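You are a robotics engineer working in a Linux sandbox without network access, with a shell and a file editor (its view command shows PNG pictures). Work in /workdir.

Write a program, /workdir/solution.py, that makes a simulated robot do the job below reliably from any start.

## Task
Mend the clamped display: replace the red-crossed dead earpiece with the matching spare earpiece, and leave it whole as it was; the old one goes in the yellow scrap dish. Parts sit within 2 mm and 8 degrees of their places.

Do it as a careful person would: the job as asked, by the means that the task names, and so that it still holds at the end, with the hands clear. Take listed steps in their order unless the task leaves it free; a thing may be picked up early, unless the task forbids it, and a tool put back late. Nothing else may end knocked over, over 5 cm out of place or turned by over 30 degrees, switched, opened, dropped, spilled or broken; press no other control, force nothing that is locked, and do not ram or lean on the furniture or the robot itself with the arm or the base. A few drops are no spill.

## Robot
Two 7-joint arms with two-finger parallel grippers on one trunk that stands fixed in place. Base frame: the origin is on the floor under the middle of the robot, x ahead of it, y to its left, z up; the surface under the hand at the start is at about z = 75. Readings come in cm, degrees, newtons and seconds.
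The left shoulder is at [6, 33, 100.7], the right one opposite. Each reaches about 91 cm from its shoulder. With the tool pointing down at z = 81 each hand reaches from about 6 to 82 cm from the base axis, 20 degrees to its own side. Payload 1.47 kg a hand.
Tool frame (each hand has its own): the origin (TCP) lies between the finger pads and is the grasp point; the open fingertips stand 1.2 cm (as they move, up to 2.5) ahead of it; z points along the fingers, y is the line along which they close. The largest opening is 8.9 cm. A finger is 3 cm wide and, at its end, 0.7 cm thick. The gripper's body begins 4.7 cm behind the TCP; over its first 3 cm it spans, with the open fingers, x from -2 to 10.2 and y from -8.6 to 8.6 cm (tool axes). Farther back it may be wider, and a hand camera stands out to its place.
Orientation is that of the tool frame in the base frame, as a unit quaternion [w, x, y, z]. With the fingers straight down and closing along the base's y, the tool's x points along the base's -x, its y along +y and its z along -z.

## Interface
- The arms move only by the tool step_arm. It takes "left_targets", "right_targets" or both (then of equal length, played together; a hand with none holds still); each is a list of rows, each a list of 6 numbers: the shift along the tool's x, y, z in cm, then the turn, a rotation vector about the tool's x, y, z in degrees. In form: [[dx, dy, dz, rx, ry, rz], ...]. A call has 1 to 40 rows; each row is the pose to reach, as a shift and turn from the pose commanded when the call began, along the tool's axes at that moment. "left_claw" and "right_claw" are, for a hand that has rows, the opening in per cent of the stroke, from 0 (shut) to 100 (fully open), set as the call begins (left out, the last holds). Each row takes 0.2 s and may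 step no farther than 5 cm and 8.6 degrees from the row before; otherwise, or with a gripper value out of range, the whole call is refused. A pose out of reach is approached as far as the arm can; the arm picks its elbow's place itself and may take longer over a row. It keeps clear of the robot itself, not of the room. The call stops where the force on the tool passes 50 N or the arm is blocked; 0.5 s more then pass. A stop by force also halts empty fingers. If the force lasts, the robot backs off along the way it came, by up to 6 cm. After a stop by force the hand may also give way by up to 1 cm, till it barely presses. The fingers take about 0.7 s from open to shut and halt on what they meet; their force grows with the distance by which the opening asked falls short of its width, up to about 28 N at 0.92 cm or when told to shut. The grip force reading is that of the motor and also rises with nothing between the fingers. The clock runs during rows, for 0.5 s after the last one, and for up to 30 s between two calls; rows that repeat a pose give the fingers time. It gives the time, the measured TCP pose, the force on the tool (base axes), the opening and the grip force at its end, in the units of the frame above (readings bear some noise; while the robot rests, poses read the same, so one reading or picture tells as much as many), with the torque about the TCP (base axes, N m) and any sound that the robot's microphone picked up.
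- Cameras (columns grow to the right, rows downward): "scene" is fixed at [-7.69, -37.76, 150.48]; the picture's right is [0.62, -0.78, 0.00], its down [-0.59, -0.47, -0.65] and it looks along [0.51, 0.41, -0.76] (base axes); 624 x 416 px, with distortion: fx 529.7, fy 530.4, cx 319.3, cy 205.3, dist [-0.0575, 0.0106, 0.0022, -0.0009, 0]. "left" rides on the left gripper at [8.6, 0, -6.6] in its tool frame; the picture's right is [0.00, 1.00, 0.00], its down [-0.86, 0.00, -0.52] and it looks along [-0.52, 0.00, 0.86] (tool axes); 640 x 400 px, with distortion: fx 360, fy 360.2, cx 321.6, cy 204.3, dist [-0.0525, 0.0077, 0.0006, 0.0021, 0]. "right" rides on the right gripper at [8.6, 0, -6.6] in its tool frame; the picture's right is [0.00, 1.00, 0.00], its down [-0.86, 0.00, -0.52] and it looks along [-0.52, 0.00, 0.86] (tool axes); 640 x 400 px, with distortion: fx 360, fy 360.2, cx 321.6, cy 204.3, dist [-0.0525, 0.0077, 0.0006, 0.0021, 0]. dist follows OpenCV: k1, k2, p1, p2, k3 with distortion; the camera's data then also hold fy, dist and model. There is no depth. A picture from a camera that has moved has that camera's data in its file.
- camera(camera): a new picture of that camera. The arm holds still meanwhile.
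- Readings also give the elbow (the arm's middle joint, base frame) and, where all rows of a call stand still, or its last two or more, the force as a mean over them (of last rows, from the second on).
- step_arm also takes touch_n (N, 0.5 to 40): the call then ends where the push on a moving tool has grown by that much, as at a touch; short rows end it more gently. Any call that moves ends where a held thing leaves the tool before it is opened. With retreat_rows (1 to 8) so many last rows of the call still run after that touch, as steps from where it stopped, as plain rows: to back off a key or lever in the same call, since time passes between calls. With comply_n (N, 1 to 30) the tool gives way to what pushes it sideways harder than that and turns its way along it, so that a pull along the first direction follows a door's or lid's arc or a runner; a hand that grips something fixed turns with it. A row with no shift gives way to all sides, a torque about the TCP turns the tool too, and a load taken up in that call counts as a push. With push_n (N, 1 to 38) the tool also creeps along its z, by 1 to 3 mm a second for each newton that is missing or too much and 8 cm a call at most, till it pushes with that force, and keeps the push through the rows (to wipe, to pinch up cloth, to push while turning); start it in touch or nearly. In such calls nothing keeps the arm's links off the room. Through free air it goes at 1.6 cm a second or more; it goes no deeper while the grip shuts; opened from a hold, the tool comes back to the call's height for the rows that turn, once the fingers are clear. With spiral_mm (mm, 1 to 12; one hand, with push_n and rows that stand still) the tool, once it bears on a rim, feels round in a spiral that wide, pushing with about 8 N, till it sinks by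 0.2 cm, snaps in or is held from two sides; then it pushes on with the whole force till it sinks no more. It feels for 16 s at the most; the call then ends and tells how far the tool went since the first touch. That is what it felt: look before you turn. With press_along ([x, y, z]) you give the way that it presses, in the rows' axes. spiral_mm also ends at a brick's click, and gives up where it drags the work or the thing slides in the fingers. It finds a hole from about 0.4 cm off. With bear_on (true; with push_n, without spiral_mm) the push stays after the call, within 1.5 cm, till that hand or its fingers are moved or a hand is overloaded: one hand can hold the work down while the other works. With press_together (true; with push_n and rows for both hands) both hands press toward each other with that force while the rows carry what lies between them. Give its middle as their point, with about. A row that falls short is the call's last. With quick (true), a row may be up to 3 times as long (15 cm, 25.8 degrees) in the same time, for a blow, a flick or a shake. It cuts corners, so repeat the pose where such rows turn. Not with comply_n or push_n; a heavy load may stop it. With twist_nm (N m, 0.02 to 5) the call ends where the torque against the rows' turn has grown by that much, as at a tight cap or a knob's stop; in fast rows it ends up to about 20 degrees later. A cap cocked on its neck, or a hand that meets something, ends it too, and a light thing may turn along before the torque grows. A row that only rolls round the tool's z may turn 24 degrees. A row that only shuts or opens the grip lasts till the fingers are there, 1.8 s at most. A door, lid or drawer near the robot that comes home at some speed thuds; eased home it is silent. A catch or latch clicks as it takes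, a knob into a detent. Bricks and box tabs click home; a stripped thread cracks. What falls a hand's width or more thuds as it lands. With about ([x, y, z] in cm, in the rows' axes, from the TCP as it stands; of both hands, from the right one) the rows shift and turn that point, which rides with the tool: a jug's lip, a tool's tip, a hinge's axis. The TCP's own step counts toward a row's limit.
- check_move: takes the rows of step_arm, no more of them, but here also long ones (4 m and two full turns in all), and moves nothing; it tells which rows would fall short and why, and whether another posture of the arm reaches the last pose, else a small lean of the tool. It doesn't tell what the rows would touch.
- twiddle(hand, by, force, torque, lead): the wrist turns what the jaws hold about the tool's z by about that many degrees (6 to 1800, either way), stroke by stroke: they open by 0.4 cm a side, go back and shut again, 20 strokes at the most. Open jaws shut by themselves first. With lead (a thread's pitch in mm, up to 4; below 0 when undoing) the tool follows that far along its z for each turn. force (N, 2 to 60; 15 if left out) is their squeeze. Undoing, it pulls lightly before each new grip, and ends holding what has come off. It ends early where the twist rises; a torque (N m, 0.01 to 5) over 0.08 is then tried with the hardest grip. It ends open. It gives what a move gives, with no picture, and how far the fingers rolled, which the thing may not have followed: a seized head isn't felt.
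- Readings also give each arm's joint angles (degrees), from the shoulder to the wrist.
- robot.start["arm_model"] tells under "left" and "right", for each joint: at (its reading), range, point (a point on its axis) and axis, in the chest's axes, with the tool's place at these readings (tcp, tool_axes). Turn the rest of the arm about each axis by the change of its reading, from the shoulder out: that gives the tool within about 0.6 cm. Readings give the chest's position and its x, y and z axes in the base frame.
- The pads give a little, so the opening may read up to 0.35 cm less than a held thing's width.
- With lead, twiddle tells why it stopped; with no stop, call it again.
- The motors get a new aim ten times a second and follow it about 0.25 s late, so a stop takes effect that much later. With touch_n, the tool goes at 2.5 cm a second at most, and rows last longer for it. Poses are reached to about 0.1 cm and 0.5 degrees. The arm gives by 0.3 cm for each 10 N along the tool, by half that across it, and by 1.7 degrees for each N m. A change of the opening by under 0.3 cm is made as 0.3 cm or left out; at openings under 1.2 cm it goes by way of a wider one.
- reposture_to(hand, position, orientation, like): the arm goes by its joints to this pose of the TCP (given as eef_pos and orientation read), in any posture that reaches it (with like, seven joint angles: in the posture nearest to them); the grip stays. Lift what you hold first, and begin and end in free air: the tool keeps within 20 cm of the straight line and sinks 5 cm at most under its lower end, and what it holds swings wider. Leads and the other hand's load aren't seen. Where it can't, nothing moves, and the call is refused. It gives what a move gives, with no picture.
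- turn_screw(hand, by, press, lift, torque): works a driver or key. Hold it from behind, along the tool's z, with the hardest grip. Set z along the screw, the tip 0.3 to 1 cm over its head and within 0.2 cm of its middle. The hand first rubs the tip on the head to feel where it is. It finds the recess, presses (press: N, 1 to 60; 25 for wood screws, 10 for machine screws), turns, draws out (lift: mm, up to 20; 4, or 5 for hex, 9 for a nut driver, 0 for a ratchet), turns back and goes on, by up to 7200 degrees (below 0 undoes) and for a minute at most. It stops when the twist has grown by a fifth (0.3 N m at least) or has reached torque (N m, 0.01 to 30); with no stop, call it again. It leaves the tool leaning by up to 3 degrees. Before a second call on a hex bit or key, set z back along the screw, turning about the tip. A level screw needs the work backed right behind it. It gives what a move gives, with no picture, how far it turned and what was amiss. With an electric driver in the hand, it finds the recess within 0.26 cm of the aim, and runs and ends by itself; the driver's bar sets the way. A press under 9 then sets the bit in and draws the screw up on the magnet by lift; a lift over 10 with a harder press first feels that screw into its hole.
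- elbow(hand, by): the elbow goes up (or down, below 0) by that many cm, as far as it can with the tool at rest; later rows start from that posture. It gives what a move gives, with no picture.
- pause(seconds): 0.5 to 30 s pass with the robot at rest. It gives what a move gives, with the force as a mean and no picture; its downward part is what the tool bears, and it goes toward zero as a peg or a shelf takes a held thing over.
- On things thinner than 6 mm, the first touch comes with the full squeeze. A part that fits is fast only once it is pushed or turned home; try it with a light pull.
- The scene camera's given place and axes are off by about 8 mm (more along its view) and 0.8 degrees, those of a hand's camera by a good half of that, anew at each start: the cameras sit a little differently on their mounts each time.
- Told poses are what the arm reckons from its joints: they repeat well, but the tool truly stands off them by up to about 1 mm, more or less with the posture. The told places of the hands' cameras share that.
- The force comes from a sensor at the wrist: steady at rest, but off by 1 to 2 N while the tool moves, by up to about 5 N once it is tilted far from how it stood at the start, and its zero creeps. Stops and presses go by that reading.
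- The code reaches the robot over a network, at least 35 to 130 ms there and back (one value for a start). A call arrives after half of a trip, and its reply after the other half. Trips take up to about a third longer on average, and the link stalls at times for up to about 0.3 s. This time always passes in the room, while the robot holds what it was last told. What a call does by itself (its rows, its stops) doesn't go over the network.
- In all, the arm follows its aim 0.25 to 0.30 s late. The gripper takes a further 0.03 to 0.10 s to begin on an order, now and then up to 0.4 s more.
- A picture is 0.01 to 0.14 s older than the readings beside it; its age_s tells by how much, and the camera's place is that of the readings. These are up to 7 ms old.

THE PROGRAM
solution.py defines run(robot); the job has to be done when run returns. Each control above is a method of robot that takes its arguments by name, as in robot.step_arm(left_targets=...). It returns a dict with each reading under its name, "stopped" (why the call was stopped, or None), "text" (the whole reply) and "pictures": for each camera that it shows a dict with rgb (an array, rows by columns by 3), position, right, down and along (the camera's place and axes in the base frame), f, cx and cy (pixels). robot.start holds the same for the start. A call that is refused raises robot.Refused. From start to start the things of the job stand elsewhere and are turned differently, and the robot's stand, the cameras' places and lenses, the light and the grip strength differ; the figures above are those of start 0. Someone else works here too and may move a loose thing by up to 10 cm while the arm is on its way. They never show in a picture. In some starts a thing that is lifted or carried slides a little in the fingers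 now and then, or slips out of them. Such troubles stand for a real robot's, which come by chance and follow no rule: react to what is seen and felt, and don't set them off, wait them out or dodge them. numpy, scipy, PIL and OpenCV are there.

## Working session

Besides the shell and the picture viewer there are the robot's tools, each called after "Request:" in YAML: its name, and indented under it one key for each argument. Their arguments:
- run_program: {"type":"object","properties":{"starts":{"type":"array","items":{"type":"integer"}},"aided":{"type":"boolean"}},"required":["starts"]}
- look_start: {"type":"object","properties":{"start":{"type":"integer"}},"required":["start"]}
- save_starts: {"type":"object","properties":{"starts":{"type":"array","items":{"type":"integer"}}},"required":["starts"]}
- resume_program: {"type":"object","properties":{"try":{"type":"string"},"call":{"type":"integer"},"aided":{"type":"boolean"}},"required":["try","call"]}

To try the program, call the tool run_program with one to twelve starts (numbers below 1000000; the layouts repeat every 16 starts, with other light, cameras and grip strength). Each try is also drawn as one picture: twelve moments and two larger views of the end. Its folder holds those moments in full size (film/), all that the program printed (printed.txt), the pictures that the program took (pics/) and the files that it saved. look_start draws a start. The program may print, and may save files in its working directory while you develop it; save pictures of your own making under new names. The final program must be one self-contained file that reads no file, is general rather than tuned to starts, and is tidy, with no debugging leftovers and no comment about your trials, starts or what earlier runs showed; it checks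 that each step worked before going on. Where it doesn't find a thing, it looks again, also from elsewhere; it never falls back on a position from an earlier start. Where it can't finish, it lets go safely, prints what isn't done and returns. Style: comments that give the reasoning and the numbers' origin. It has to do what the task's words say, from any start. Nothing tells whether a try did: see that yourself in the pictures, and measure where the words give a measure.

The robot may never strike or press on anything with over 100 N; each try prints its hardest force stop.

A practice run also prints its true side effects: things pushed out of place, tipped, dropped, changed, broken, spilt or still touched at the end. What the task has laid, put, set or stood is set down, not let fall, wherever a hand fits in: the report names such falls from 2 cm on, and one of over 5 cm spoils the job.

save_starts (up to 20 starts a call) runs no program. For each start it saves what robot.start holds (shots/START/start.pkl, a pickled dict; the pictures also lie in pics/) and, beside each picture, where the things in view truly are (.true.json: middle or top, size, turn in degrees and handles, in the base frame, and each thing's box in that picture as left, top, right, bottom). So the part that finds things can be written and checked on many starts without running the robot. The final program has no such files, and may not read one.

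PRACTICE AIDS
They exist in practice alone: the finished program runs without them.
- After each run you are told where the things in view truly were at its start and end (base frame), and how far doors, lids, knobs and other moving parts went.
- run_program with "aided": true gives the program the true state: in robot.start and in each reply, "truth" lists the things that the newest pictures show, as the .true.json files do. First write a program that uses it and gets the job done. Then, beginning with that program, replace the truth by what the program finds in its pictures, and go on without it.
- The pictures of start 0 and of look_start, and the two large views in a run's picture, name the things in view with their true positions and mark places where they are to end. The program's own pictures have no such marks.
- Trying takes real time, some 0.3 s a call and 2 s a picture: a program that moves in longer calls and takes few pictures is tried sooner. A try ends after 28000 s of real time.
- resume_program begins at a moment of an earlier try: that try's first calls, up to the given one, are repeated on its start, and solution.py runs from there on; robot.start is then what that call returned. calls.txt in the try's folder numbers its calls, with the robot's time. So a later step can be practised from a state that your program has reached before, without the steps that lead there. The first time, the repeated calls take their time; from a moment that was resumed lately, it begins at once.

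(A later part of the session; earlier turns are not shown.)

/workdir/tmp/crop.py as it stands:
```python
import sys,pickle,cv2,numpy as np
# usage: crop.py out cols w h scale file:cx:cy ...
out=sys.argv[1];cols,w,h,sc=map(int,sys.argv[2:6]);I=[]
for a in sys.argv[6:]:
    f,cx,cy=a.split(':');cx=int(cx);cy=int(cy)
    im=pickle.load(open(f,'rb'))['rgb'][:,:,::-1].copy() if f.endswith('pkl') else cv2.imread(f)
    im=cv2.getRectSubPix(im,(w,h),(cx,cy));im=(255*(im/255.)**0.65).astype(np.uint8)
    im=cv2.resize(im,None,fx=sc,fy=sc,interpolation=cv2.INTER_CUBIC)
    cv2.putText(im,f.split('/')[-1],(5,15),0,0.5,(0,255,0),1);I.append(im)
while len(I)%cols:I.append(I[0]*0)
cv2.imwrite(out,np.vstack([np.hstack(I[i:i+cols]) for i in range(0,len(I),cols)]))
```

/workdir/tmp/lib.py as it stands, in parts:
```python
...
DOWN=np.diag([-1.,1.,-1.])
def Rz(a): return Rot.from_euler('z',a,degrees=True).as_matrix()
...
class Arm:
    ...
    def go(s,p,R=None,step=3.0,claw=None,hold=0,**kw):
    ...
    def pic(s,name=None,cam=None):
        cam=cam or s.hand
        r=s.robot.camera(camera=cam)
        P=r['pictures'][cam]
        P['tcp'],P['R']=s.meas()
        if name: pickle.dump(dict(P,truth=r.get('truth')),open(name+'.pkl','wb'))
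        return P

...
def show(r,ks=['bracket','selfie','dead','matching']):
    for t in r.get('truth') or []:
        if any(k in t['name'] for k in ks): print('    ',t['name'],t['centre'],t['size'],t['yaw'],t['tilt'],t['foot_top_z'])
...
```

Request:
resume_program:
  try: "005_start0"
  call: 89
  aided: true

```text
start 0: the program ran to its end; ended at 221 s after 80 calls; force stops 0; side effects: none; picture: runs/006_start0/film.png
truly, at the start (base frame, cm): matching spare earpiece middle [33.3, -7.1, 76.2], turned -100.0 degrees; earpiece bracket middle [43.2, -8.0, 77.1], turned -90.0 degrees; red-crossed dead earpiece middle [44.4, -9.0, 76.9], turned -90.0 degrees; yellow scrap dish top [36.3, -26.7, 75.4], turned -69.0 degrees; test button middle [54.5, 12.5, 77.3], slid to -0.0 (shut 0.0, open 0.2); glue brush middle [52.0, 3.8, 75.4], turned -90.0 degrees; speaker tester middle [57.5, 15.5, 76.3], turned -90.0 degrees; broad spare earpiece middle [34.1, -1.5, 76.2], turned -100.0 degrees; charging pad middle [59.5, 3.2, 75.5], turned -90.0 degrees; logic board middle [53.5, -6.0, 75.1], turned -86.0 degrees; yellow scrap dish middle [36.3, -26.7, 75.8], turned -69.0 degrees; heat dial middle [55.3, 26.4, 77.9], turned to 0.0 degrees (shut 0.0, open 180.0); cleaner lid middle [63.3, -13.5, 86.7], turned to -0.0 degrees (shut 0.0, open 105.0); curing button middle [57.0, -34.0, 81.3], slid to -0.0 (shut 0.0, open 0.2); red spares mat middle [32.8, -8.9, 75.5], turned -100.0 degrees; glue pot lid middle [53.8, -20.3, 76.6], turned -90.0 degrees
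truly, at the end (base frame, cm): matching spare earpiece middle [33.3, -7.1, 76.2], turned -100.0 degrees; selfie camera middle [42.4, -8.0, 77.1], turned -90.0 degrees; earpiece bracket middle [43.2, -8.0, 77.2], turned -90.0 degrees; red-crossed dead earpiece middle [36.5, -26.6, 75.6], turned -69.0 degrees; red spares mat middle [32.8, -8.9, 75.5], turned -100.0 degrees; logic board middle [53.5, -6.0, 75.1], turned -86.0 degrees; broad spare earpiece middle [34.1, -1.5, 76.2], turned -100.0 degrees; narrow spare earpiece middle [32.4, -12.1, 76.2], turned -100.0 degrees; logic board middle [53.5, -13.5, 75.1], turned -95.0 degrees; glue brush middle [52.0, 3.8, 75.4], turned -90.0 degrees; glue pot lid middle [53.8, -20.3, 76.6], turned -90.0 degrees; ultraviolet glue pot middle [53.8, -20.3, 75.9], turned -90.0 degrees; cleaner start button middle [57.6, -18.5, 78.3], slid to -0.0 (shut 0.0, open 0.2); charging pad middle [59.5, 3.2, 75.5], turned -90.0 degrees; ultrasonic cleaner middle [63.5, -13.5, 80.7], turned -90.0 degrees; cleaner lid middle [63.3, -13.5, 86.7], turned to -0.0 degrees (shut 0.0, open 105.0)
truly, parts that move: test button slides from 0 (shut) to 2 (open) mm: -0 at the start, -0 to -0 on the way, -0 at the end; heat dial turns from 0 (shut) to 180 (open) degrees: 0 at the start, 0 to 0 on the way, 0 at the end; cleaner lid turns from 0 (shut) to 105 (open) degrees: -0 at the start, -0 to -0 on the way, -0 at the end; curing button slides from 0 (shut) to 2 (open) mm: -0 at the start, -0 to -0 on the way, -0 at the end; heating plate switch turns from -9 (shut) to 9 (open) degrees: -9 at the start, -9 to -9 on the way, -9 at the end; cleaner start button slides from 0 (shut) to 2 (open) mm: -0 at the start, -0 to -0 on the way, -0 at the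 end; curing drawer slides from 0 (shut) to 150 (open) mm: 0 at the start, 0 to 0 on the way, 0 at the end
go [43.29 -8.03 80.36] -> [43.28, -8.04, 80.36] [-0.001, -0.001, 1.0, 0.0] F [0.0, 0.1, 0.1] w 1.77 16.6 []
right go [43.26 -7.99 80.3 ] -> [43.23, -7.98, 80.23] [-0.001, -0.001, 1.0, 0.0] F [-0.1, 0.0, 0.2] w 1.77 16.5 []
right go [43.28 -8.01 80.37] -> [43.24, -7.97, 80.34] [-0.001, -0.001, 1.0, 0.0] F [-0.1, 0.1, 0.1] w 1.77 17.0 []
     earpiece bracket [43.2, -8.0, 78.1] [1.8, 4.2, 0.7] -90.0 0 [77.7, 78.5]
right go [43.28 -8.01 79.17] -> [43.25, -7.97, 79.44] [-0.001, -0.001, 1.0, 0.0] F [-0.1, -0.2, 0.4] w 1.77 16.9 ['stopped in row 21 (right hand): the force on the tool changed by as much as was asked; the commanded pose now ']
     earpiece bracket [43.2, -8.0, 77.2] [1.8, 4.2, 0.7] -90.0 0 [76.8, 77.6]
right go [43.25 -7.97 79.36] -> [43.27, -7.96, 79.44] [-0.001, -0.001, 1.0, 0.0] F [-0.5, -0.6, 2.6] w 1.77 16.9 []
     earpiece bracket [43.2, -8.0, 77.2] [1.8, 4.2, 0.7] -90.0 0 [76.8, 77.6]
right go [43.25 -7.97 79.28] -> [43.27, -7.96, 79.44] [0.0, -0.001, 1.0, 0.0] F [0.1, -0.2, 4.3] w 1.77 16.7 []
     earpiece bracket [43.2, -8.0, 77.2] [1.8, 4.2, 0.7] -90.0 0 [76.8, 77.6]
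right go [43.25 -7.97 79.2 ] -> [43.27, -7.96, 79.44] [0.0, -0.001, 1.0, 0.0] F [0.0, -0.1, 4.3] w 1.77 16.5 []
     earpiece bracket [43.2, -8.0, 77.2] [1.8, 4.2, 0.7] -90.0 0 [76.8, 77.6]
right go [43.25 -7.97 79.12] -> [43.28, -7.95, 79.43] [-0.001, -0.001, 1.0, -0.001] F [-2.1, -2.2, 7.9] w 1.77 17.3 []
     earpiece bracket [43.2, -8.0, 77.2] [1.8, 4.2, 0.7] -90.0 0 [76.8, 77.6]
right go [43.25 -7.97 79.04] -> [43.29, -7.96, 79.43] [0.0, -0.001, 1.0, -0.001] F [-1.5, -1.9, 9.7] w 1.77 16.9 []
     earpiece bracket [43.2, -8.0, 77.2] [1.8, 4.2, 0.7] -90.0 0 [76.8, 77.6]
right go [43.25 -7.97 79.44] -> [43.23, -8.02, 79.44] [0.0, -0.001, 1.0, 0.0] F [0.5, 0.1, 0.3] w 1.77 16.8 []
     earpiece bracket [43.2, -8.0, 77.2] [1.8, 4.2, 0.7] -90.0 0 [76.8, 77.6]
right go [43.25 -7.97 79.44] -> [43.23, -8.02, 79.44] [0.0, -0.001, 1.0, 0.0] F [-0.2, 0.0, 0.0] w 2.73 0.0 []
     earpiece bracket [43.2, -8.0, 77.2] [1.8, 4.2, 0.7] -90.0 0 [76.8, 77.6]
right go [43.25 -7.97 82.44] -> [43.19, -8.06, 82.43] [0.0, 0.0, 1.0, 0.0] F [0.3, 0.1, -0.3] w 2.73 0.0 []
     matching spare earpiece [33.3, -7.1, 76.2] [3.2, 4.1, 0.5] -100.0 0 [76.0, 76.5]
     selfie camera [42.4, -8.0, 77.1] [0.9, 2.4, 0.6] -90.0 0 [76.8, 77.4]
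     earpiece bracket [43.2, -8.0, 77.2] [1.8, 4.2, 0.7] -90.0 0 [76.8, 77.6]
     red-crossed dead earpiece [36.5, -26.6, 75.6] [3.2, 4.1, 0.5] -69.0 0 [75.4, 75.9]
```

```bash
cd /workdir; R=runs/006_start0; sed -e 's/right go//' -e 's/(right hand): the force.*asked//' $R/printed.txt | cut -c1-150 | head -72;  python3 tmp/crop.py tmp/a.png 3 150 170 3 $R/s0.pkl:335:260 $R/s1.pkl:335:310 $R/s2.pkl:335:310 $R/s3.pkl:335:310 $R/u5.pkl:335:310 $R/u6.pkl:335:260  
```

```text
 [32.94 -6.02 81.  ] -> [32.92, -6.11, 81.07] [-0.001, 0.084, 0.996, 0.0] F [-0.3, 0.1, 0.0] w 2.16 0.1 []
 [32.94 -6.02 78.67] -> [32.88, -6.11, 78.75] [-0.001, 0.084, 0.996, 0.0] F [-0.1, -0.1, 0.2] w 2.16 0.1 []
 [33.   -5.93 78.59] -> [32.93, -5.95, 78.59] [-0.001, 0.084, 0.996, 0.0] F [-0.1, 0.0, 0.1] w 2.16 0.1 []
 [33.01 -6.   78.67] -> [32.97, -6.04, 78.71] [-0.001, 0.084, 0.996, 0.0] F [-0.1, -0.1, 0.3] w 2.16 0.0 []
 [32.98 -5.98 78.63] -> [32.97, -6.03, 78.71] [-0.001, 0.084, 0.996, 0.0] F [-0.1, -0.1, 0.2] w 2.16 0.0 []
 [32.98 -5.98 78.63] -> [33.01, -5.87, 78.87] [0.001, 0.085, 0.996, 0.001] F [0.3, 1.0, 4.5] w 0.6 0.0 []
     matching spare earpiece [33.3, -7.1, 76.2] [3.2, 4.1, 0.5] -100.0 0 [76.0, 76.5]
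 [32.98 -5.98 81.63] -> [32.92, -6.02, 81.72] [0.0, 0.085, 0.996, 0.0] F [-0.2, -0.1, 0.0] w 0.6 0.0 []
     matching spare earpiece [33.3, -7.1, 76.2] [3.2, 4.1, 0.5] -100.0 0 [76.0, 76.5]
 [43.86 -8.   82.  ] -> [43.86, -8.01, 81.95] [-0.002, -0.003, 1.0, 0.002] F [-0.1, 0.2, 0.0] w 0.6 0.0 []
 [43.86 -8.   80.  ] -> [43.8, -8.02, 80.0] [0.0, -0.002, 1.0, 0.001] F [0.0, 0.0, 0.2] w 0.6 0.1 []
 [43.92 -7.98 80.  ] -> [43.9, -7.95, 80.01] [0.0, -0.002, 1.0, 0.001] F [-0.2, -0.1, 0.2] w 0.6 0.0 []
 [43.88 -8.03 79.99] -> [43.8, -8.03, 80.0] [0.0, -0.002, 1.0, 0.001] F [-0.1, 0.1, 0.2] w 0.6 0.1 []
 [43.94 -8.   79.99] -> [43.88, -7.96, 80.0] [0.0, -0.002, 1.0, 0.001] F [-0.1, 0.0, 0.1] w 0.6 0.0 []
     matching spare earpiece [33.3, -7.1, 76.2] [3.2, 4.1, 0.5] -100.0 0 [76.0, 76.5]
 [43.94 -8.   78.79] -> [43.85, -7.96, 79.37] [0.0, -0.002, 1.0, 0.001] F [-0.1, -0.2, 0.6] w 0.6 0.1 ['stopped in row 15 ; the commanded pose now ']
     matching spare earpiece [33.3, -7.1, 76.2] [3.2, 4.1, 0.5] -100.0 0 [76.0, 76.5]
 [43.85 -7.96 79.29] -> [43.86, -7.98, 79.36] [0.0, -0.002, 1.0, 0.001] F [-1.4, 0.4, 2.7] w 0.57 0.0 []
     matching spare earpiece [33.3, -7.1, 76.2] [3.2, 4.1, 0.5] -100.0 0 [76.0, 76.5]
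 [43.85 -7.96 79.21] -> [43.86, -7.96, 79.36] [0.0, -0.002, 1.0, 0.0] F [-1.5, -1.1, 5.4] w 0.6 0.4 []
     matching spare earpiece [33.3, -7.1, 76.2] [3.2, 4.1, 0.5] -100.0 0 [76.0, 76.5]
 [43.85 -7.96 79.13] -> [43.86, -7.96, 79.36] [0.0, -0.002, 1.0, 0.0] F [-1.7, -1.2, 5.4] w 0.6 0.2 []
     matching spare earpiece [33.3, -7.1, 76.2] [3.2, 4.1, 0.5] -100.0 0 [76.0, 76.5]
 [43.85 -7.96 79.05] -> [43.86, -7.95, 79.36] [0.0, -0.002, 1.0, 0.0] F [-2.4, -2.0, 7.8] w 0.6 1.4 []
     matching spare earpiece [33.3, -7.1, 76.2] [3.2, 4.1, 0.5] -100.0 0 [76.0, 76.5]
 [43.85 -7.96 78.97] -> [43.87, -7.94, 79.36] [0.0, -0.002, 1.0, -0.001] F [-3.3, -3.0, 10.4] w 0.65 0.9 []
     matching spare earpiece [33.3, -7.1, 76.2] [3.2, 4.1, 0.5] -100.0 0 [76.0, 76.5]
 [43.85 -7.96 79.37] -> [43.9, -8.0, 79.37] [0.0, -0.002, 1.0, 0.001] F [0.2, -0.1, 0.3] w 0.6 0.1 []
     matching spare earpiece [33.3, -7.1, 76.2] [3.2, 4.1, 0.5] -100.0 0 [76.0, 76.5]
 [43.85 -7.96 79.37] -> [43.9, -8.0, 79.37] [0.0, -0.002, 1.0, 0.001] F [0.2, -0.2, 0.2] w 2.0 0.1 []
     matching spare earpiece [33.3, -7.1, 76.2] [3.2, 4.1, 0.5] -100.0 0 [76.0, 76.5]
 [43.85 -7.96 82.37] -> [43.89, -8.02, 82.32] [0.001, -0.002, 1.0, 0.001] F [-0.4, 0.0, -0.3] w 2.0 0.1 []
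     matching spare earpiece [33.3, -7.1, 76.2] [3.2, 4.1, 0.5] -100.0 0 [76.0, 76.5]
camera
 [40.98  8.95 82.  ] -> [41.1, 8.91, 81.94] [0.0, -0.001, 1.0, -0.001] F [0.0, 0.2, 0.1] w 2.0 0.1 []
 [40.98  8.95 77.67] -> [41.0, 8.92, 77.68] [-0.001, -0.001, 1.0, 0.0] F [-0.1, 0.1, 0.1] w 2.0 0.1 []
 [40.96  8.98 77.66] -> [41.0, 8.92, 77.68] [-0.001, -0.001, 1.0, 0.0] F [-0.1, 0.2, 0.0] w 2.0 0.0 []
 [40.94  9.01 77.65] -> [41.0, 8.92, 77.68] [-0.001, -0.001, 1.0, 0.0] F [-0.2, 0.1, 0.1] w 2.0 0.0 []
 [40.92  9.04 77.64] -> [41.01, 9.05, 77.69] [-0.001, -0.001, 1.0, 0.0] F [-0.1, 0.1, 0.0] w 2.0 0.0 []
 [40.92  9.04 77.64] -> [41.01, 9.05, 77.69] [-0.001, -0.001, 1.0, 0.0] F [-0.1, 0.1, 0.0] w 0.88 16.9 []
 [40.92  9.04 81.64] -> [40.96, 8.98, 81.7] [-0.001, -0.001, 1.0, 0.0] F [0.1, -0.2, -0.1] w 0.88 15.9 []
 [40.7 -8.  82. ] -> [40.73, -8.04, 82.01] [-0.001, -0.001, 1.0, 0.0] F [-0.1, 0.2, 0.0] w 0.88 16.6 []
 [40.7 -8.  80.2] -> [40.74, -8.01, 80.19] [-0.001, -0.001, 1.0, 0.0] F [-0.2, 0.1, 0.1] w 0.88 16.7 []
 [40.66 -7.99 80.21] -> [40.75, -8.01, 80.2] [-0.001, -0.001, 1.0, 0.0] F [-0.3, 0.0, 0.1] w 0.88 16.2 []
 [40.61 -7.98 80.21] -> [40.75, -8.01, 80.2] [-0.001, -0.001, 1.0, 0.0] F [-0.2, 0.1, 0.0] w 0.88 16.3 []
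 [40.56 -7.97 80.21] -> [40.61, -8.01, 80.19] [-0.001, -0.001, 1.0, 0.0] F [0.0, 0.0, 0.2] w 0.88 16.3 []
     selfie camera [42.3, -8.0, 77.8] [0.9, 2.4, 0.6] -90.0 0 [77.5, 78.1]
 [40.56 -7.97 79.01] -> [40.67, -7.99, 79.55] [-0.001, -0.001, 1.0, 0.0] F [0.6, -0.1, 0.1] w 0.88 15.7 ['stopped in row 16 ; the commanded pose now '
     selfie camera [42.4, -8.0, 77.1] [0.9, 2.4, 0.6] -90.0 0 [76.8, 77.4]
 [40.67 -7.99 79.47] -> [40.68, -7.98, 79.54] [-0.001, -0.001, 1.0, 0.0] F [0.0, -0.5, 2.6] w 0.88 17.0 []
     selfie camera [42.4, -8.0, 77.1] [0.9, 2.4, 0.6] -90.0 0 [76.8, 77.4]
 [40.67 -7.99 79.39] -> [40.69, -7.97, 79.54] [-0.001, -0.001, 1.0, 0.0] F [0.1, -0.3, 2.6] w 0.88 15.9 []
     selfie camera [42.4, -8.0, 77.1] [0.9, 2.4, 0.6] -90.0 0 [76.8, 77.4]
 [40.67 -7.99 79.31] -> [40.68, -7.97, 79.53] [0.001, -0.001, 1.0, 0.0] F [0.4, -0.2, 4.5] w 0.88 16.8 []
     selfie camera [42.4, -8.0, 77.1] [0.9, 2.4, 0.6] -90.0 0 [76.8, 77.4]
 [40.67 -7.99 79.23] -> [40.69, -7.96, 79.52] [0.001, -0.001, 1.0, 0.0] F [-0.3, -1.0, 7.0] w 0.88 16.4 []
     selfie camera [42.4, -8.0, 77.1] [0.9, 2.4, 0.6] -90.0 0 [76.8, 77.4]
 [40.67 -7.99 79.15] -> [40.7, -7.95, 79.51] [0.002, -0.001, 1.0, 0.0] F [-1.0, -1.8, 9.6] w 0.88 16.2 []
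     selfie camera [42.4, -8.0, 77.1] [0.9, 2.4, 0.6] -90.0 0 [76.8, 77.4]
 [40.67 -7.99 79.55] -> [40.66, -8.01, 79.53] [-0.001, -0.001, 1.0, 0.0] F [1.1, 0.1, 0.6] w 0.88 16.1 []
     selfie camera [42.4, -8.0, 77.1] [0.9, 2.4, 0.6] -90.0 0 [76.8, 77.4]
 [40.67 -7.99 79.55] -> [40.66, -8.01, 79.53] [-0.001, -0.001, 1.0, 0.0] F [-0.2, 0.0, -0.1] w 1.85 0.1 []
     selfie camera [42.4, -8.0, 77.1] [0.9, 2.4, 0.6] -90.0 0 [76.8, 77.4]
 [40.67 -7.99 82.55] -> [40.66, -8.03, 82.51] [0.0, -0.001, 1.0, 0.0] F [-0.1, 0.0, -0.1] w 1.85 0.0 []
     selfie camera [42.4, -8.0, 77.1] [0.9, 2.4, 0.6] -90.0 0 [76.8, 77.4]
bracket
 [42.92  3.96 82.  ] -> [42.92, 4.01, 81.89] [-0.002, 0.0, 1.0, -0.001] F [0.2, 0.2, 0.1] w 2.83 0.0 []
 [42.92  3.96 77.67] -> [42.9, 3.96, 77.63] [-0.001, -0.001, 1.0, 0.0] F [-0.1, -0.1, 0.2] w 2.83 0.0 []
 [42.94  3.96 77.71] -> [42.9, 3.97, 77.64] [0.0, -0.001, 1.0, 0.0] F [-0.1, 0.0, 0.2] w 2.83 0.0 []
 [42.96  3.95 77.74] -> [42.88, 3.98, 77.75] [0.0, -0.001, 1.0, 0.0] F [0.0, -0.1, 0.0] w 2.83 0.0 []
 [43.    3.93 77.66] -> [42.96, 3.89, 77.61] [-0.001, -0.001, 1.0, 0.0] F [-0.1, 0.0, 0.0] w 2.83 0.1 []
 [43.    3.93 77.66] -> [42.96, 3.9, 77.61] [-0.001, -0.001, 1.0, 0.0] F [-0.2, 0.0, -0.1] w 1.77 16.7 []
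```

View /workdir/tmp/a.png

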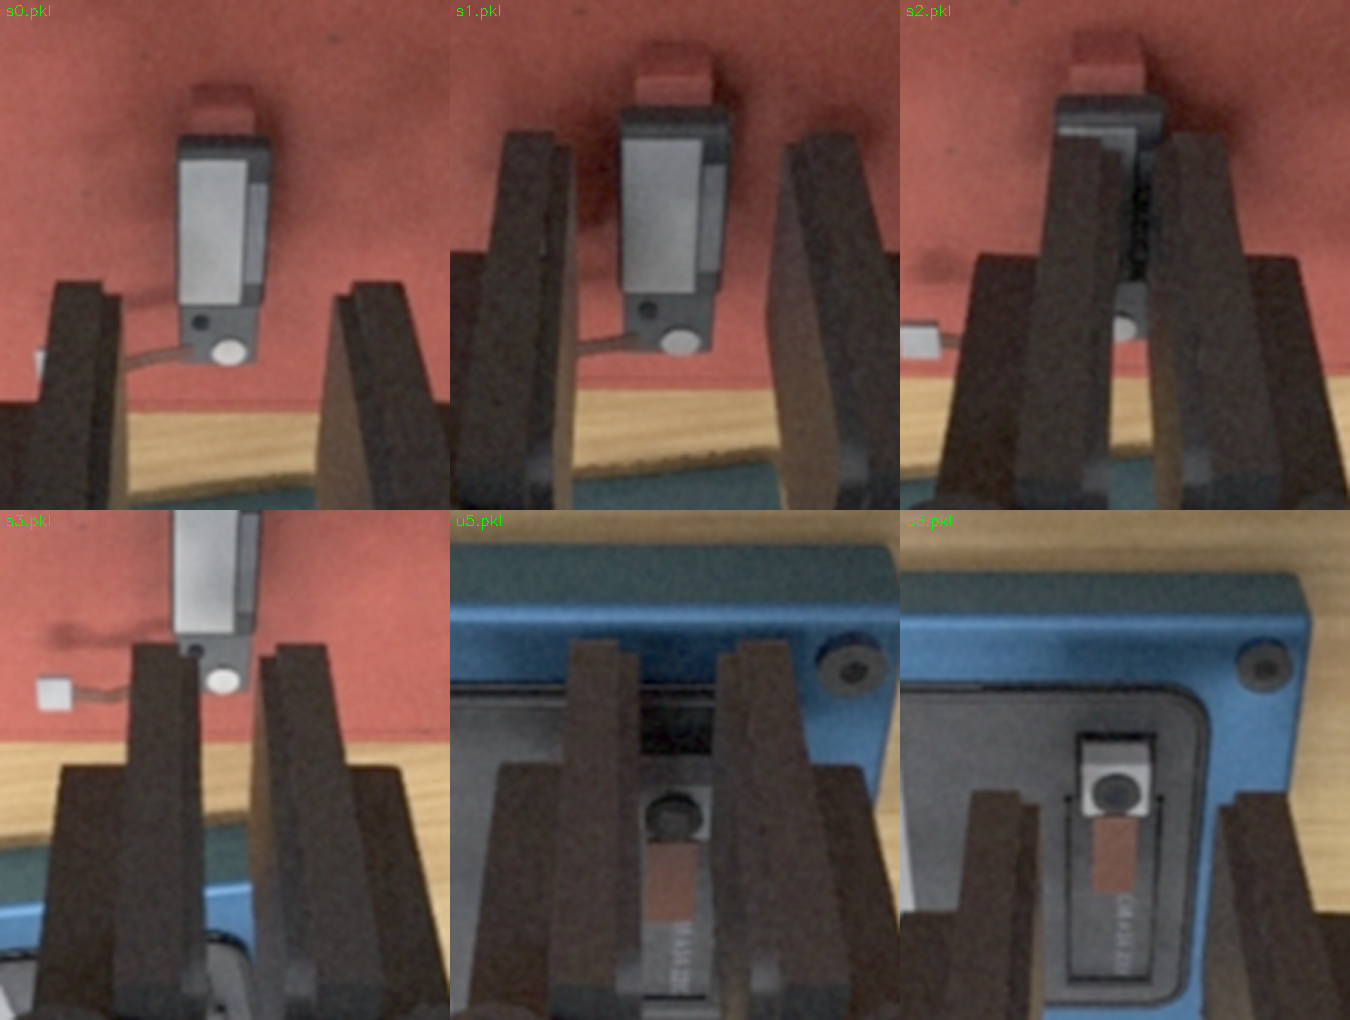

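```bash
cd /workdir; cat tmp/lib.py > solution.py; cat >> solution.py <<'E'
def fine(A,p,R):
    A.go(p,R,hold=3)
def seat(A,k,n=10):
    A.go(A.p-[0,0,1.2],step=0.05,touch_n=1.5);show(A.r,[k])
    p=A.p.copy()
    for i in range(2,n+1):
        A.go(p-[0,0,0.1*i],hold=2);show(A.r,[k])
        if 'heard' in A.r['text']:break
    A.go(p,hold=2);show(A.r,[k])
def run(robot):
    b=np.array([43.2,-8,77.1])
    A=Arm(robot,'right')
    R=Rz(-10)@DOWN
    A.go([32.94,-6.02,81],R,claw=24,hold=2);A.pic('s0')
    fine(A,np.array([32.94,-6.02,78.5]),R);A.pic('s1')
    A.go(A.p,claw=6,hold=6);A.pic('s2');show(A.r,['matching'])
    A.go(A.p+[0,0,3],step=0.5);A.pic('s3');show(A.r,['matching'])
    A.go([43.86,-8,82],DOWN)
    fine(A,np.array([43.86,-8,80.0]),DOWN);A.pic('s4');show(A.r,['matching'])
    seat(A,'matching',3);A.pic('s5')
    A.go(A.p,claw=22,hold=4);show(A.r,['matching'])
    A.go(A.p+[0,0,3]);A.pic('s6');show(A.r,['matching'])
    A.go([43.7,-8,80.3],claw=0,hold=4)
    seat(A,'matching')
    A.go(A.p+[0,0,3],claw=22);A.pic('s7');show(A.r,['matching'])
    print('camera')
    A.go([40.98,8.95,82],claw=22)
    fine(A,np.array([40.98,8.95,77.7]),DOWN)
    A.go(A.p,claw=4,hold=6);A.pic('u2');show(A.r,['selfie'])
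    A.go(A.p+[0,0,4]);A.pic('u3')
    A.go([40.7,-8,82],DOWN)
    fine(A,np.array([40.7,-8,80.2]),DOWN);A.pic('u4');show(A.r,['selfie'])
    seat(A,'selfie');A.pic('u5')
    A.go(A.p,claw=20,hold=4);show(A.r,['selfie'])
    A.go(A.p+[0,0,3]);A.pic('u6');show(A.r,['selfie'])
    print('bracket')
    A.go([42.92,3.96,82],claw=32)
    fine(A,np.array([42.92,3.96,77.7]),DOWN)
    A.go(A.p,claw=15,hold=6);A.pic('v2');show(A.r,['bracket'])
    A.go(A.p+[0,0,4]);A.pic('v3')
    A.go([43.25,-8,82],DOWN)
    fine(A,np.array([43.25,-8,80.3]),DOWN);A.pic('v4');show(A.r,['bracket'])
    seat(A,'bracket');A.pic('v5')
    A.go(A.p,claw=30,hold=4);show(A.r,['bracket'])
    A.go(A.p+[0,0,3]);A.pic('v6');show(A.r)
E
```

```text
(no output)
```

Request:
resume_program:
  try: "005_start0"
  call: 89
  aided: true

```text
start 0: the program ran to its end; ended at 226 s after 81 calls; force stops 3, the hardest at 59 N; side effects: none; picture: runs/007_start0/film.png
truly, at the start (base frame, cm): matching spare earpiece middle [33.3, -7.1, 76.2], turned -100.0 degrees; earpiece bracket middle [43.2, -8.0, 77.1], turned -90.0 degrees; red-crossed dead earpiece middle [44.4, -9.0, 76.9], turned -90.0 degrees; yellow scrap dish top [36.3, -26.7, 75.4], turned -69.0 degrees; test button middle [54.5, 12.5, 77.3], slid to -0.0 (shut 0.0, open 0.2); glue brush middle [52.0, 3.8, 75.4], turned -90.0 degrees; speaker tester middle [57.5, 15.5, 76.3], turned -90.0 degrees; broad spare earpiece middle [34.1, -1.5, 76.2], turned -100.0 degrees; charging pad middle [59.5, 3.2, 75.5], turned -90.0 degrees; logic board middle [53.5, -6.0, 75.1], turned -86.0 degrees; yellow scrap dish middle [36.3, -26.7, 75.8], turned -69.0 degrees; heat dial middle [55.3, 26.4, 77.9], turned to 0.0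 degrees (shut 0.0, open 180.0); cleaner lid middle [63.3, -13.5, 86.7], turned to -0.0 degrees (shut 0.0, open 105.0); curing button middle [57.0, -34.0, 81.3], slid to -0.0 (shut 0.0, open 0.2); red spares mat middle [32.8, -8.9, 75.5], turned -100.0 degrees; glue pot lid middle [53.8, -20.3, 76.6], turned -90.0 degrees
truly, at the end (base frame, cm): matching spare earpiece middle [44.4, -9.0, 76.9], turned -90.0 degrees; selfie camera middle [42.7, 9.1, 75.3], turned -84.0 degrees; earpiece bracket middle [43.2, -8.0, 77.2], turned -90.0 degrees; red spares mat middle [32.8, -8.9, 75.5], turned -100.0 degrees; logic board middle [53.5, -6.0, 75.1], turned -86.0 degrees; broad spare earpiece middle [34.1, -1.5, 76.2], turned -100.0 degrees; narrow spare earpiece middle [32.4, -12.1, 76.2], turned -100.0 degrees; logic board middle [53.5, -13.5, 75.1], turned -95.0 degrees; glue brush middle [52.0, 3.8, 75.4], turned -90.0 degrees; glue pot lid middle [53.8, -20.3, 76.6], turned -90.0 degrees; ultraviolet glue pot middle [53.8, -20.3, 75.9], turned -90.0 degrees; cleaner start button middle [57.6, -18.5, 78.3], slid to -0.0 (shut 0.0, open 0.2); charging pad middle [59.5, 3.2, 75.5], turned -90.0 degrees; ultrasonic cleaner middle [63.5, -13.5, 80.7], turned -90.0 degrees; cleaner lid middle [63.3, -13.5, 86.7], turned to -0.0 degrees (shut 0.0, open 105.0); test button middle [54.5, 12.5, 77.3], slid to -0.0 (shut 0.0, open 0.2)
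truly, parts that move: test button slides from 0 (shut) to 2 (open) mm: -0 at the start, -0 to -0 on the way, -0 at the end; heat dial turns from 0 (shut) to 180 (open) degrees: 0 at the start, 0 to 0 on the way, 0 at the end; cleaner lid turns from 0 (shut) to 105 (open) degrees: -0 at the start, -0 to -0 on the way, -0 at the end; curing button slides from 0 (shut) to 2 (open) mm: -0 at the start, -0 to -0 on the way, -0 at the end; cleaner start button slides from 0 (shut) to 2 (open) mm: -0 at the start, -0 to -0 on the way, -0 at the end
 4.2, 0.7] -90.0 0 [76.8, 77.6]
right go [43.27 -8.02 79.34] -> [43.26, -8.01, 79.53] [0.003, -0.001, 1.0, 0.002] F [-1.9, -1.4, 5.1] w 1.77 16.4 ['stops so far: 3, the hardest at 59 N']
     earpiece bracket [43.2, -8.0, 77.2] [1.8, 4.2, 0.7] -90.0 0 [76.8, 77.6]
right go [43.27 -8.02 79.24] -> [43.26, -7.99, 79.53] [0.003, -0.001, 1.0, 0.001] F [-2.6, -2.1, 7.7] w 1.77 16.6 ['stops so far: 3, the hardest at 59 N']
     earpiece bracket [43.3, -8.0, 77.2] [1.8, 4.2, 0.7] -90.0 0 [76.8, 77.6]
right go [43.27 -8.02 79.14] -> [43.27, -7.99, 79.52] [0.003, -0.001, 1.0, 0.001] F [-3.5, -3.1, 10.4] w 1.77 16.8 ['stops so far: 3, the hardest at 59 N']
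     earpiece bracket [43.3, -8.0, 77.2] [1.8, 4.2, 0.7] -90.0 0 [76.8, 77.6]
right go [43.27 -8.02 79.04] -> [43.27, -7.98, 79.52] [0.003, -0.001, 1.0, 0.0] F [-4.4, -4.0, 13.2] w 1.77 16.8 ['stops so far: 3, the hardest at 59 N']
     earpiece bracket [43.3, -8.0, 77.2] [1.8, 4.2, 0.7] -90.0 0 [76.8, 77.6]
right go [43.27 -8.02 78.94] -> [43.28, -7.98, 79.49] [0.003, -0.001, 1.0, 0.0] F [-4.8, -4.7, 15.1] w 1.77 16.6 ['stops so far: 3, the hardest at 59 N']
     earpiece bracket [43.3, -8.0, 77.2] [1.8, 4.2, 0.7] -90.0 0 [76.8, 77.6]
right go [43.27 -8.02 78.84] -> [43.3, -7.97, 79.47] [0.003, -0.001, 1.0, 0.0] F [-4.9, -4.7, 15.2] w 1.77 16.6 ['stops so far: 3, the hardest at 59 N']
     earpiece bracket [43.3, -8.0, 77.2] [1.8, 4.2, 0.7] -90.0 0 [76.8, 77.6]
right go [43.27 -8.02 78.74] -> [43.41, -7.97, 79.23] [0.002, 0.0, 1.0, -0.001] F [-4.9, -7.4, 27.8] w 1.77 16.7 ['stops so far: 3, the hardest at 59 N']
     earpiece bracket [43.2, -8.0, 77.2] [1.8, 4.2, 0.7] -90.0 0 [76.8, 77.6]
right go [43.27 -8.02 79.74] -> [43.38, -8.01, 79.26] [0.004, 0.0, 1.0, 0.003] F [-0.2, 0.0, 4.5] w 1.77 16.8 ['stops so far: 3, the hardest at 59 N']
     earpiece bracket [43.2, -8.0, 77.2] [1.8, 4.2, 0.7] -90.0 1 [76.8, 77.6]
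right go [43.27 -8.02 79.74] -> [43.3, -8.1, 79.25] [0.003, 0.0, 1.0, 0.002] F [0.1, 0.1, 0.0] w 2.68 0.1 ['stops so far: 3, the hardest at 59 N']
     earpiece bracket [43.2, -8.0, 77.2] [1.8, 4.2, 0.7] -90.0 0 [76.8, 77.6]
right go [43.27 -8.02 82.74] -> [43.24, -8.08, 82.07] [0.003, 0.0, 1.0, 0.002] F [0.4, 0.1, -0.3] w 2.68 0.0 ['stops so far: 3, the hardest at 59 N']
     matching spare earpiece [44.4, -9.0, 76.9] [3.2, 4.1, 0.5] -90.0 0 [76.7, 77.2]
     selfie camera [42.7, 9.1, 75.3] [0.9, 2.4, 0.6] -84.0 0 [75.0, 75.6]
     earpiece bracket [43.2, -8.0, 77.2] [1.8, 4.2, 0.7] -90.0 0 [76.8, 77.6]
```

```bash
cd /workdir; R=runs/007_start0; sed -e 's/right go//' -e 's/(right hand): the force.*asked//' -e "s/'stops so far.*N'//" -e 's/\[3.2, 4.1, 0.5\]//' -e 's/\[0.9, 2.4, 0.6\]//' $R/printed.txt | cut -c1-190 | head -82;  python3 tmp/crop.py tmp/a.png 3 150 170 3 $R/s3.pkl:335:310 $R/s5.pkl:335:310 $R/s6.pkl:335:260 $R/u2.pkl:335:310 $R/u3.pkl:335:310 $R/v6.pkl:335:260  
```

```text
 [32.94 -6.02 81.  ] -> [32.9, -6.03, 81.0] [-0.001, 0.084, 0.997, 0.001] F [-0.2, 0.0, 0.1] w 2.16 0.1 []
 [32.94 -6.02 78.5 ] -> [32.9, -6.07, 78.57] [-0.001, 0.084, 0.997, 0.001] F [-0.1, -0.1, 0.1] w 2.16 0.1 []
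 [32.94 -6.02 78.5 ] -> [32.9, -6.07, 78.57] [-0.001, 0.084, 0.997, 0.001] F [-0.2, -0.2, 0.0] w 1.2 18.0 []
     matching spare earpiece [33.3, -7.1, 76.3]  -100.0 0 [76.0, 76.5]
 [32.94 -6.02 81.5 ] -> [32.93, -6.1, 81.56] [-0.001, 0.084, 0.996, 0.001] F [-0.2, 0.0, -0.1] w 1.2 18.2 []
     matching spare earpiece [33.3, -7.1, 79.3]  -100.0 0 [79.0, 79.5]
 [43.86 -8.   82.  ] -> [43.83, -7.98, 82.01] [0.0, -0.002, 1.0, 0.001] F [0.0, 0.1, -0.1] w 1.2 18.4 []
 [43.86 -8.   80.  ] -> [43.8, -8.0, 80.0] [0.0, -0.002, 1.0, 0.001] F [-0.1, 0.0, 0.0] w 1.2 17.7 []
     matching spare earpiece [44.4, -9.0, 77.7]  -90.0 0 [77.5, 78.0]
 [43.86 -8.   78.8 ] -> [43.79, -8.0, 79.38] [0.0, -0.001, 1.0, 0.001] F [0.1, 0.0, 0.2] w 1.2 18.7 ['stopped in row 16 ; the commanded pose now ']
     matching spare earpiece [44.3, -8.9, 77.1]  -90.0 0 [76.8, 77.3]
 [43.79 -8.   79.18] -> [43.78, -7.99, 79.37] [0.0, -0.002, 1.0, 0.0] F [-1.4, -1.5, 5.1] w 1.2 18.3 []
     matching spare earpiece [44.3, -8.9, 77.1]  -90.0 0 [76.8, 77.3]
 [43.79 -8.   79.08] -> [43.78, -7.99, 79.37] [0.0, -0.002, 1.0, 0.0] F [-2.1, -2.4, 7.6] w 1.2 17.9 []
     matching spare earpiece [44.3, -8.9, 77.1]  -90.0 0 [76.8, 77.3]
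 [43.79 -8.   79.38] -> [43.78, -7.99, 79.37] [0.0, -0.001, 1.0, 0.001] F [-0.1, -0.3, 0.4] w 1.2 18.9 []
     matching spare earpiece [44.3, -8.9, 77.1]  -90.0 0 [76.8, 77.3]
 [43.79 -8.   79.38] -> [43.78, -7.99, 79.37] [0.0, -0.001, 1.0, 0.001] F [0.0, -0.1, 0.1] w 1.92 0.0 []
     matching spare earpiece [44.4, -9.0, 76.9]  -90.0 0 [76.7, 77.2]
 [43.79 -8.   82.38] -> [43.87, -8.01, 82.41] [0.001, -0.001, 1.0, 0.001] F [0.0, -0.3, 0.1] w 1.92 0.0 []
     matching spare earpiece [44.4, -9.0, 76.9]  -90.0 0 [76.7, 77.2]
 [43.7 -8.  80.3] -> [43.73, -7.95, 80.29] [0.001, -0.002, 1.0, 0.001] F [-0.1, 0.1, 0.0] w 0.0 20.4 []
 [43.7 -8.  79.1] -> [43.69, -7.96, 79.6] [0.0, -0.002, 1.0, 0.001] F [-0.2, -0.2, 0.5] w 0.0 21.4 ['stopped in row 17 ; the commanded pose now ']
     matching spare earpiece [44.4, -9.0, 76.9]  -90.0 0 [76.7, 77.2]
 [43.69 -7.96 79.4 ] -> [43.71, -7.95, 79.59] [0.001, -0.002, 1.0, 0.001] F [-1.2, -1.3, 4.6] w 0.0 22.2 []
     matching spare earpiece [44.4, -9.0, 76.9]  -90.0 0 [76.7, 77.2]
 [43.69 -7.96 79.3 ] -> [43.71, -7.94, 79.58] [0.001, -0.002, 1.0, 0.0] F [-2.1, -2.5, 7.5] w 0.0 22.2 []
     matching spare earpiece [44.4, -9.0, 76.9]  -90.0 0 [76.7, 77.2]
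 [43.69 -7.96 79.2 ] -> [43.72, -7.94, 79.57] [0.001, -0.002, 1.0, 0.0] F [-2.9, -3.3, 10.1] w 0.0 22.1 []
     matching spare earpiece [44.5, -9.0, 76.9]  -90.0 0 [76.7, 77.2]
 [43.69 -7.96 79.1 ] -> [43.74, -7.94, 79.56] [0.001, -0.002, 1.0, -0.001] F [-3.7, -4.2, 12.7] w 0.0 22.1 []
     matching spare earpiece [44.5, -9.0, 76.9]  -90.0 0 [76.7, 77.2]
 [43.69 -7.96 79.  ] -> [43.74, -7.94, 79.56] [0.001, -0.002, 1.0, -0.001] F [-4.8, -5.1, 15.3] w 0.0 21.8 []
     matching spare earpiece [44.5, -9.0, 76.9]  -90.0 0 [76.7, 77.2]
 [43.69 -7.96 78.9 ] -> [43.75, -7.94, 79.56] [-0.002, -0.002, 1.0, 0.0] F [-5.7, -6.0, 18.0] w 0.0 22.0 []
     matching spare earpiece [44.5, -9.0, 76.9]  -90.0 0 [76.7, 77.2]
 [43.69 -7.96 78.8 ] -> [43.75, -7.93, 79.55] [-0.001, -0.002, 1.0, -0.001] F [-9.2, -10.3, 34.5] w 0.0 21.9 []
     matching spare earpiece [44.5, -9.0, 76.9]  -90.0 0 [76.7, 77.2]
 [43.69 -7.96 78.7 ] -> [43.88, -7.87, 79.63] [0.0, -0.002, 1.0, -0.002] F [0.4, -0.1, 0.1] w 0.0 20.8 [, 'stopped in row 2 (right hand): the force on the tool passed its limit at 59 N (the 
     matching spare earpiece [44.5, -9.0, 76.9]  -90.0 0 [76.7, 77.2]
 [43.69 -7.96 78.6 ] -> [43.87, -7.83, 79.55] [0.002, -0.002, 1.0, -0.003] F [-3.7, -5.3, 25.8] w 0.0 22.2 []
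     matching spare earpiece [44.5, -9.0, 76.9]  -90.0 0 [76.7, 77.2]
 [43.69 -7.96 79.6 ] -> [43.86, -7.84, 79.56] [0.004, -0.002, 1.0, 0.0] F [-0.1, -1.9, 21.6] w 0.0 21.8 []
     matching spare earpiece [44.5, -9.0, 76.9]  -90.0 0 [76.7, 77.2]
 [43.69 -7.96 82.6 ] -> [43.48, -8.15, 81.47] [0.001, -0.002, 1.0, -0.003] F [0.0, -0.2, 0.1] w 2.0 0.0 []
     matching spare earpiece [44.4, -9.0, 76.9]  -90.0 0 [76.7, 77.2]
camera
 [40.98  8.95 82.  ] -> [40.91, 8.99, 82.06] [0.0, -0.002, 1.0, -0.004] F [-0.4, 0.0, 0.2] w 2.0 0.0 []
 [40.98  8.95 77.7 ] -> [40.93, 8.97, 77.79] [-0.001, -0.002, 1.0, 0.002] F [0.0, 0.0, 0.2] w 2.0 0.1 []
 [40.98  8.95 77.7 ] -> [40.98, 9.06, 77.99] [0.001, -0.002, 1.0, 0.003] F [-0.2, -0.6, 4.7] w 0.0 19.3 []
     selfie camera [42.8, 9.2, 75.3]  -84.0 0 [75.0, 75.6]
 [40.98  8.95 81.7 ] -> [40.94, 8.99, 81.73] [0.0, -0.002, 1.0, 0.002] F [-0.3, 0.2, -0.4] w 0.39 0.1 [, 'stopped in row 2 (right hand): the held thing left the tool; the commanded pose is n
 [40.7 -8.  82. ] -> [40.65, -8.05, 82.02] [0.0, -0.002, 1.0, 0.002] F [-0.3, 0.1, 0.0] w 0.39 0.1 []
 [40.7 -8.  80.2] -> [40.66, -8.04, 80.18] [-0.001, -0.002, 1.0, 0.002] F [-0.1, 0.1, 0.1] w 0.39 0.2 []
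     selfie camera [42.7, 9.1, 75.3]  -84.0 0 [75.0, 75.6]
 [40.7 -8.  79. ] -> [40.63, -8.0, 79.34] [-0.001, -0.002, 1.0, 0.002] F [0.0, 0.1, 0.3] w 0.39 0.0 [, 'stopped in row 21 ; the commanded pose now ']
     selfie camera [42.7, 9.1, 75.3]  -84.0 0 [75.0, 75.6]
 [40.63 -8.   79.14] -> [40.63, -7.99, 79.34] [0.0, -0.002, 1.0, 0.001] F [-1.5, -1.7, 5.7] w 0.39 0.1 []
     selfie camera [42.7, 9.1, 75.3]  -84.0 0 [75.0, 75.6]
 [40.63 -8.   79.04] -> [40.63, -7.99, 79.34] [0.0, -0.002, 1.0, 0.001] F [-3.2, -1.6, 8.4] w 0.39 0.7 []
     selfie camera [42.7, 9.1, 75.3]  -84.0 0 [75.0, 75.6]
 [40.63 -8.   78.94] -> [40.63, -7.98, 79.34] [0.0, -0.002, 1.0, 0.001] F [-4.0, -2.5, 11.2] w 0.39 0.6 []
     selfie camera [42.7, 9.1, 75.3]  -84.0 0 [75.0, 75.6]
 [40.63 -8.   78.84] -> [40.63, -7.98, 79.33] [0.0, -0.002, 1.0, 0.0] F [-4.9, -3.4, 14.0] w 0.39 0.2 []
     selfie camera [42.7, 9.1, 75.3]  -84.0 0 [75.0, 75.6]
 [40.63 -8.   78.74] -> [40.62, -7.98, 79.33] [0.0, -0.002, 1.0, 0.0] F [-5.6, -4.5, 16.8] w 0.39 1.0 []
     selfie camera [42.7, 9.1, 75.3]  -84.0 0 [75.0, 75.6]
 [40.63 -8.   78.64] -> [40.62, -7.97, 79.33] [0.0, -0.002, 1.0, -0.001] F [-6.4, -5.2, 19.6] w 0.44 1.2 []
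     selfie camera [42.7, 9.1, 75.3]  -84.0 0 [75.0, 75.6]
 [40.63 -8.   78.54] -> [40.65, -7.83, 79.32] [0.004, -0.004, 1.0, -0.004] F [-1.6, -1.2, 3.4] w 0.39 0.0 [, 'stopped in row 3 (right hand): the force on the tool passed its limit at 50 N (t
     selfie camera [42.7, 9.1, 75.3]  -84.0 0 [75.0, 75.6]
 [40.63 -8.   78.44] -> [40.68, -7.78, 79.31] [0.006, -0.003, 1.0, -0.005] F [-7.6, -3.9, 24.7] w 0.39 0.8 []
     selfie camera [42.7, 9.1, 75.3]  -84.0 0 [75.0, 75.6]
 [40.63 -8.   78.34] -> [40.74, -7.67, 79.33] [0.009, -0.004, 1.0, -0.008] F [-0.4, -0.8, 1.7] w 0.39 0.2 [, 'stopped in row 3 (right hand): the force on the tool passed its limit at 54 N (t
     selfie camera [42.7, 9.1, 75.3]  -84.0 0 [75.0, 75.6]
 [40.63 -8.   79.34] -> [40.62, -8.02, 79.31] [0.009, -0.004, 1.0, -0.006] F [0.1, 0.1, 0.2] w 0.39 0.1 []
     selfie camera [42.7, 9.1, 75.3]  -84.0 0 [75.0, 75.6]
 [40.63 -8.   79.34] -> [40.62, -8.03, 79.31] [0.009, -0.004, 1.0, -0.006] F [-0.1, 0.2, 0.0] w 1.79 0.1 []
     selfie camera [42.7, 9.1, 75.3]  -84.0 0 [75.0, 75.6]
 [40.63 -8.   82.34] -> [40.6, -8.07, 82.25] [0.009, -0.004, 1.0, -0.006] F [0.1, -0.1, -0.2] w 1.79 0.1 []
     selfie camera [42.7, 9.1, 75.3]  -84.0 0 [75.0, 75.6]
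bracket
```

View /workdir/tmp/a.png

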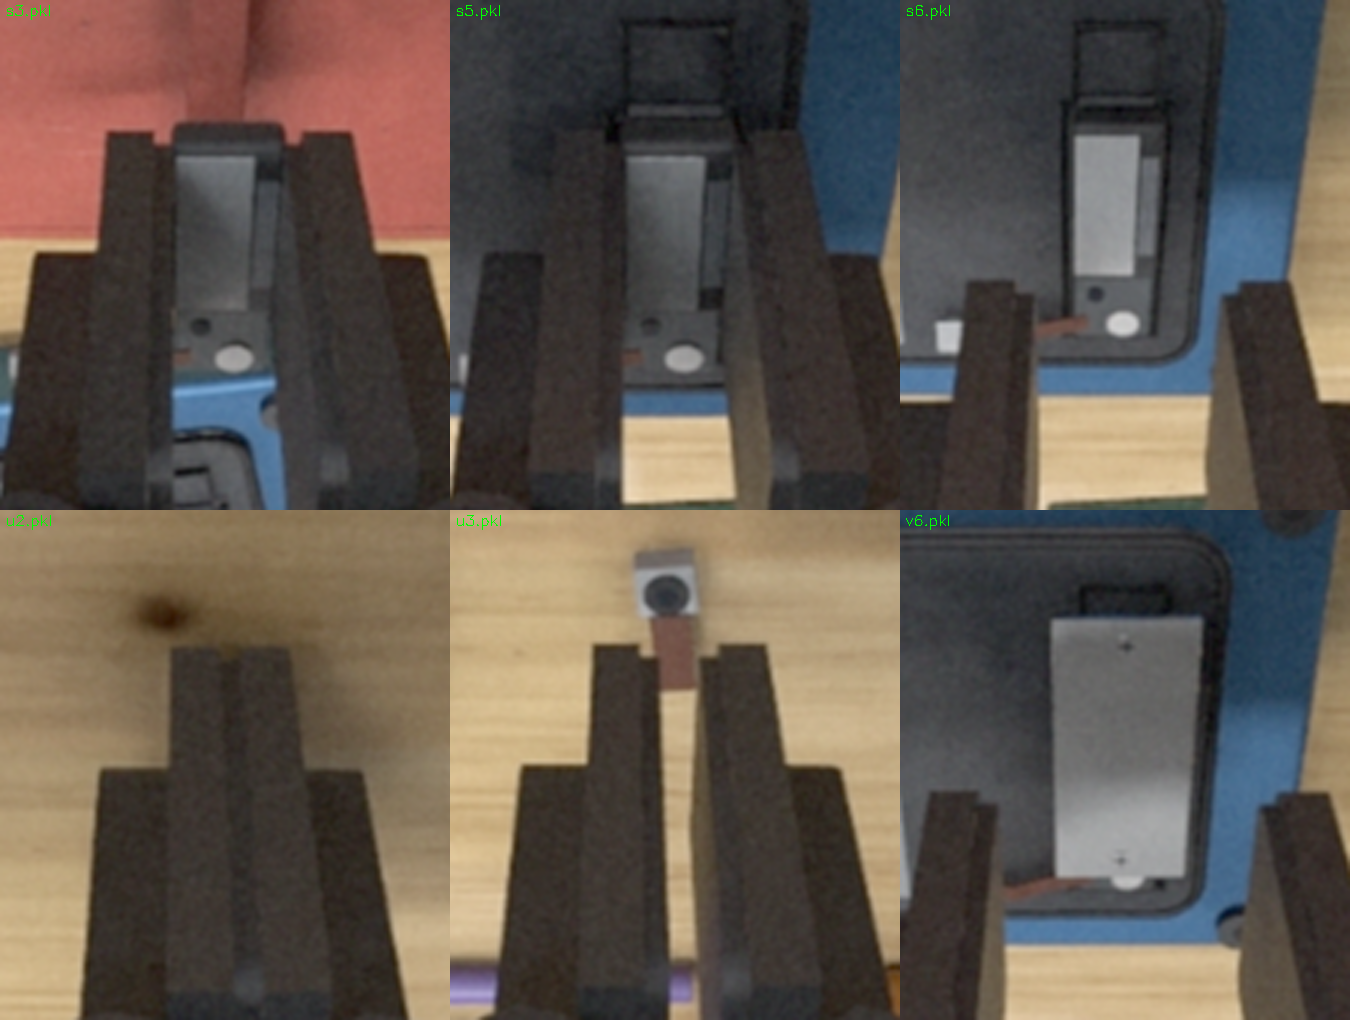

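```bash
cd /workdir; R=runs/007_start0; head -24 $R/calls.txt; tail -2 $R/calls.txt; grep 'force on the tool passed' $R/printed.txt | head -1
```

```text
1 2.4 s step_arm
2 5.6 s step_arm
3 7.9 s step_arm
4 9.7 s step_arm
5 11.3 s step_arm
6 12.7 s step_arm
7 14.8 s step_arm
8 15.7 s step_arm
9 17.2 s step_arm
10 18.6 s step_arm
11 20.8 s step_arm
12 22.6 s step_arm
13 23.7 s step_arm
14 25.3 s step_arm
15 26.6 s step_arm
16 26.6 s camera
17 30.3 s step_arm
18 30.4 s camera
19 31.6 s step_arm
20 33.8 s step_arm
21 33.9 s camera
22 35.7 s step_arm
23 38.3 s step_arm
24 38.4 s camera
169 225.7 s step_arm
170 225.7 s camera
right go [43.69 -7.96 78.7 ] -> [43.88, -7.87, 79.63] [0.0, -0.002, 1.0, -0.002] F [0.4, -0.1, 0.1] w 0.0 20.8 ['stops so far: 1, the hardest at 59 N', 'stopped in row 2 (right hand): the force on the tool passed its limit at 59 N (the readings are from after the']
```

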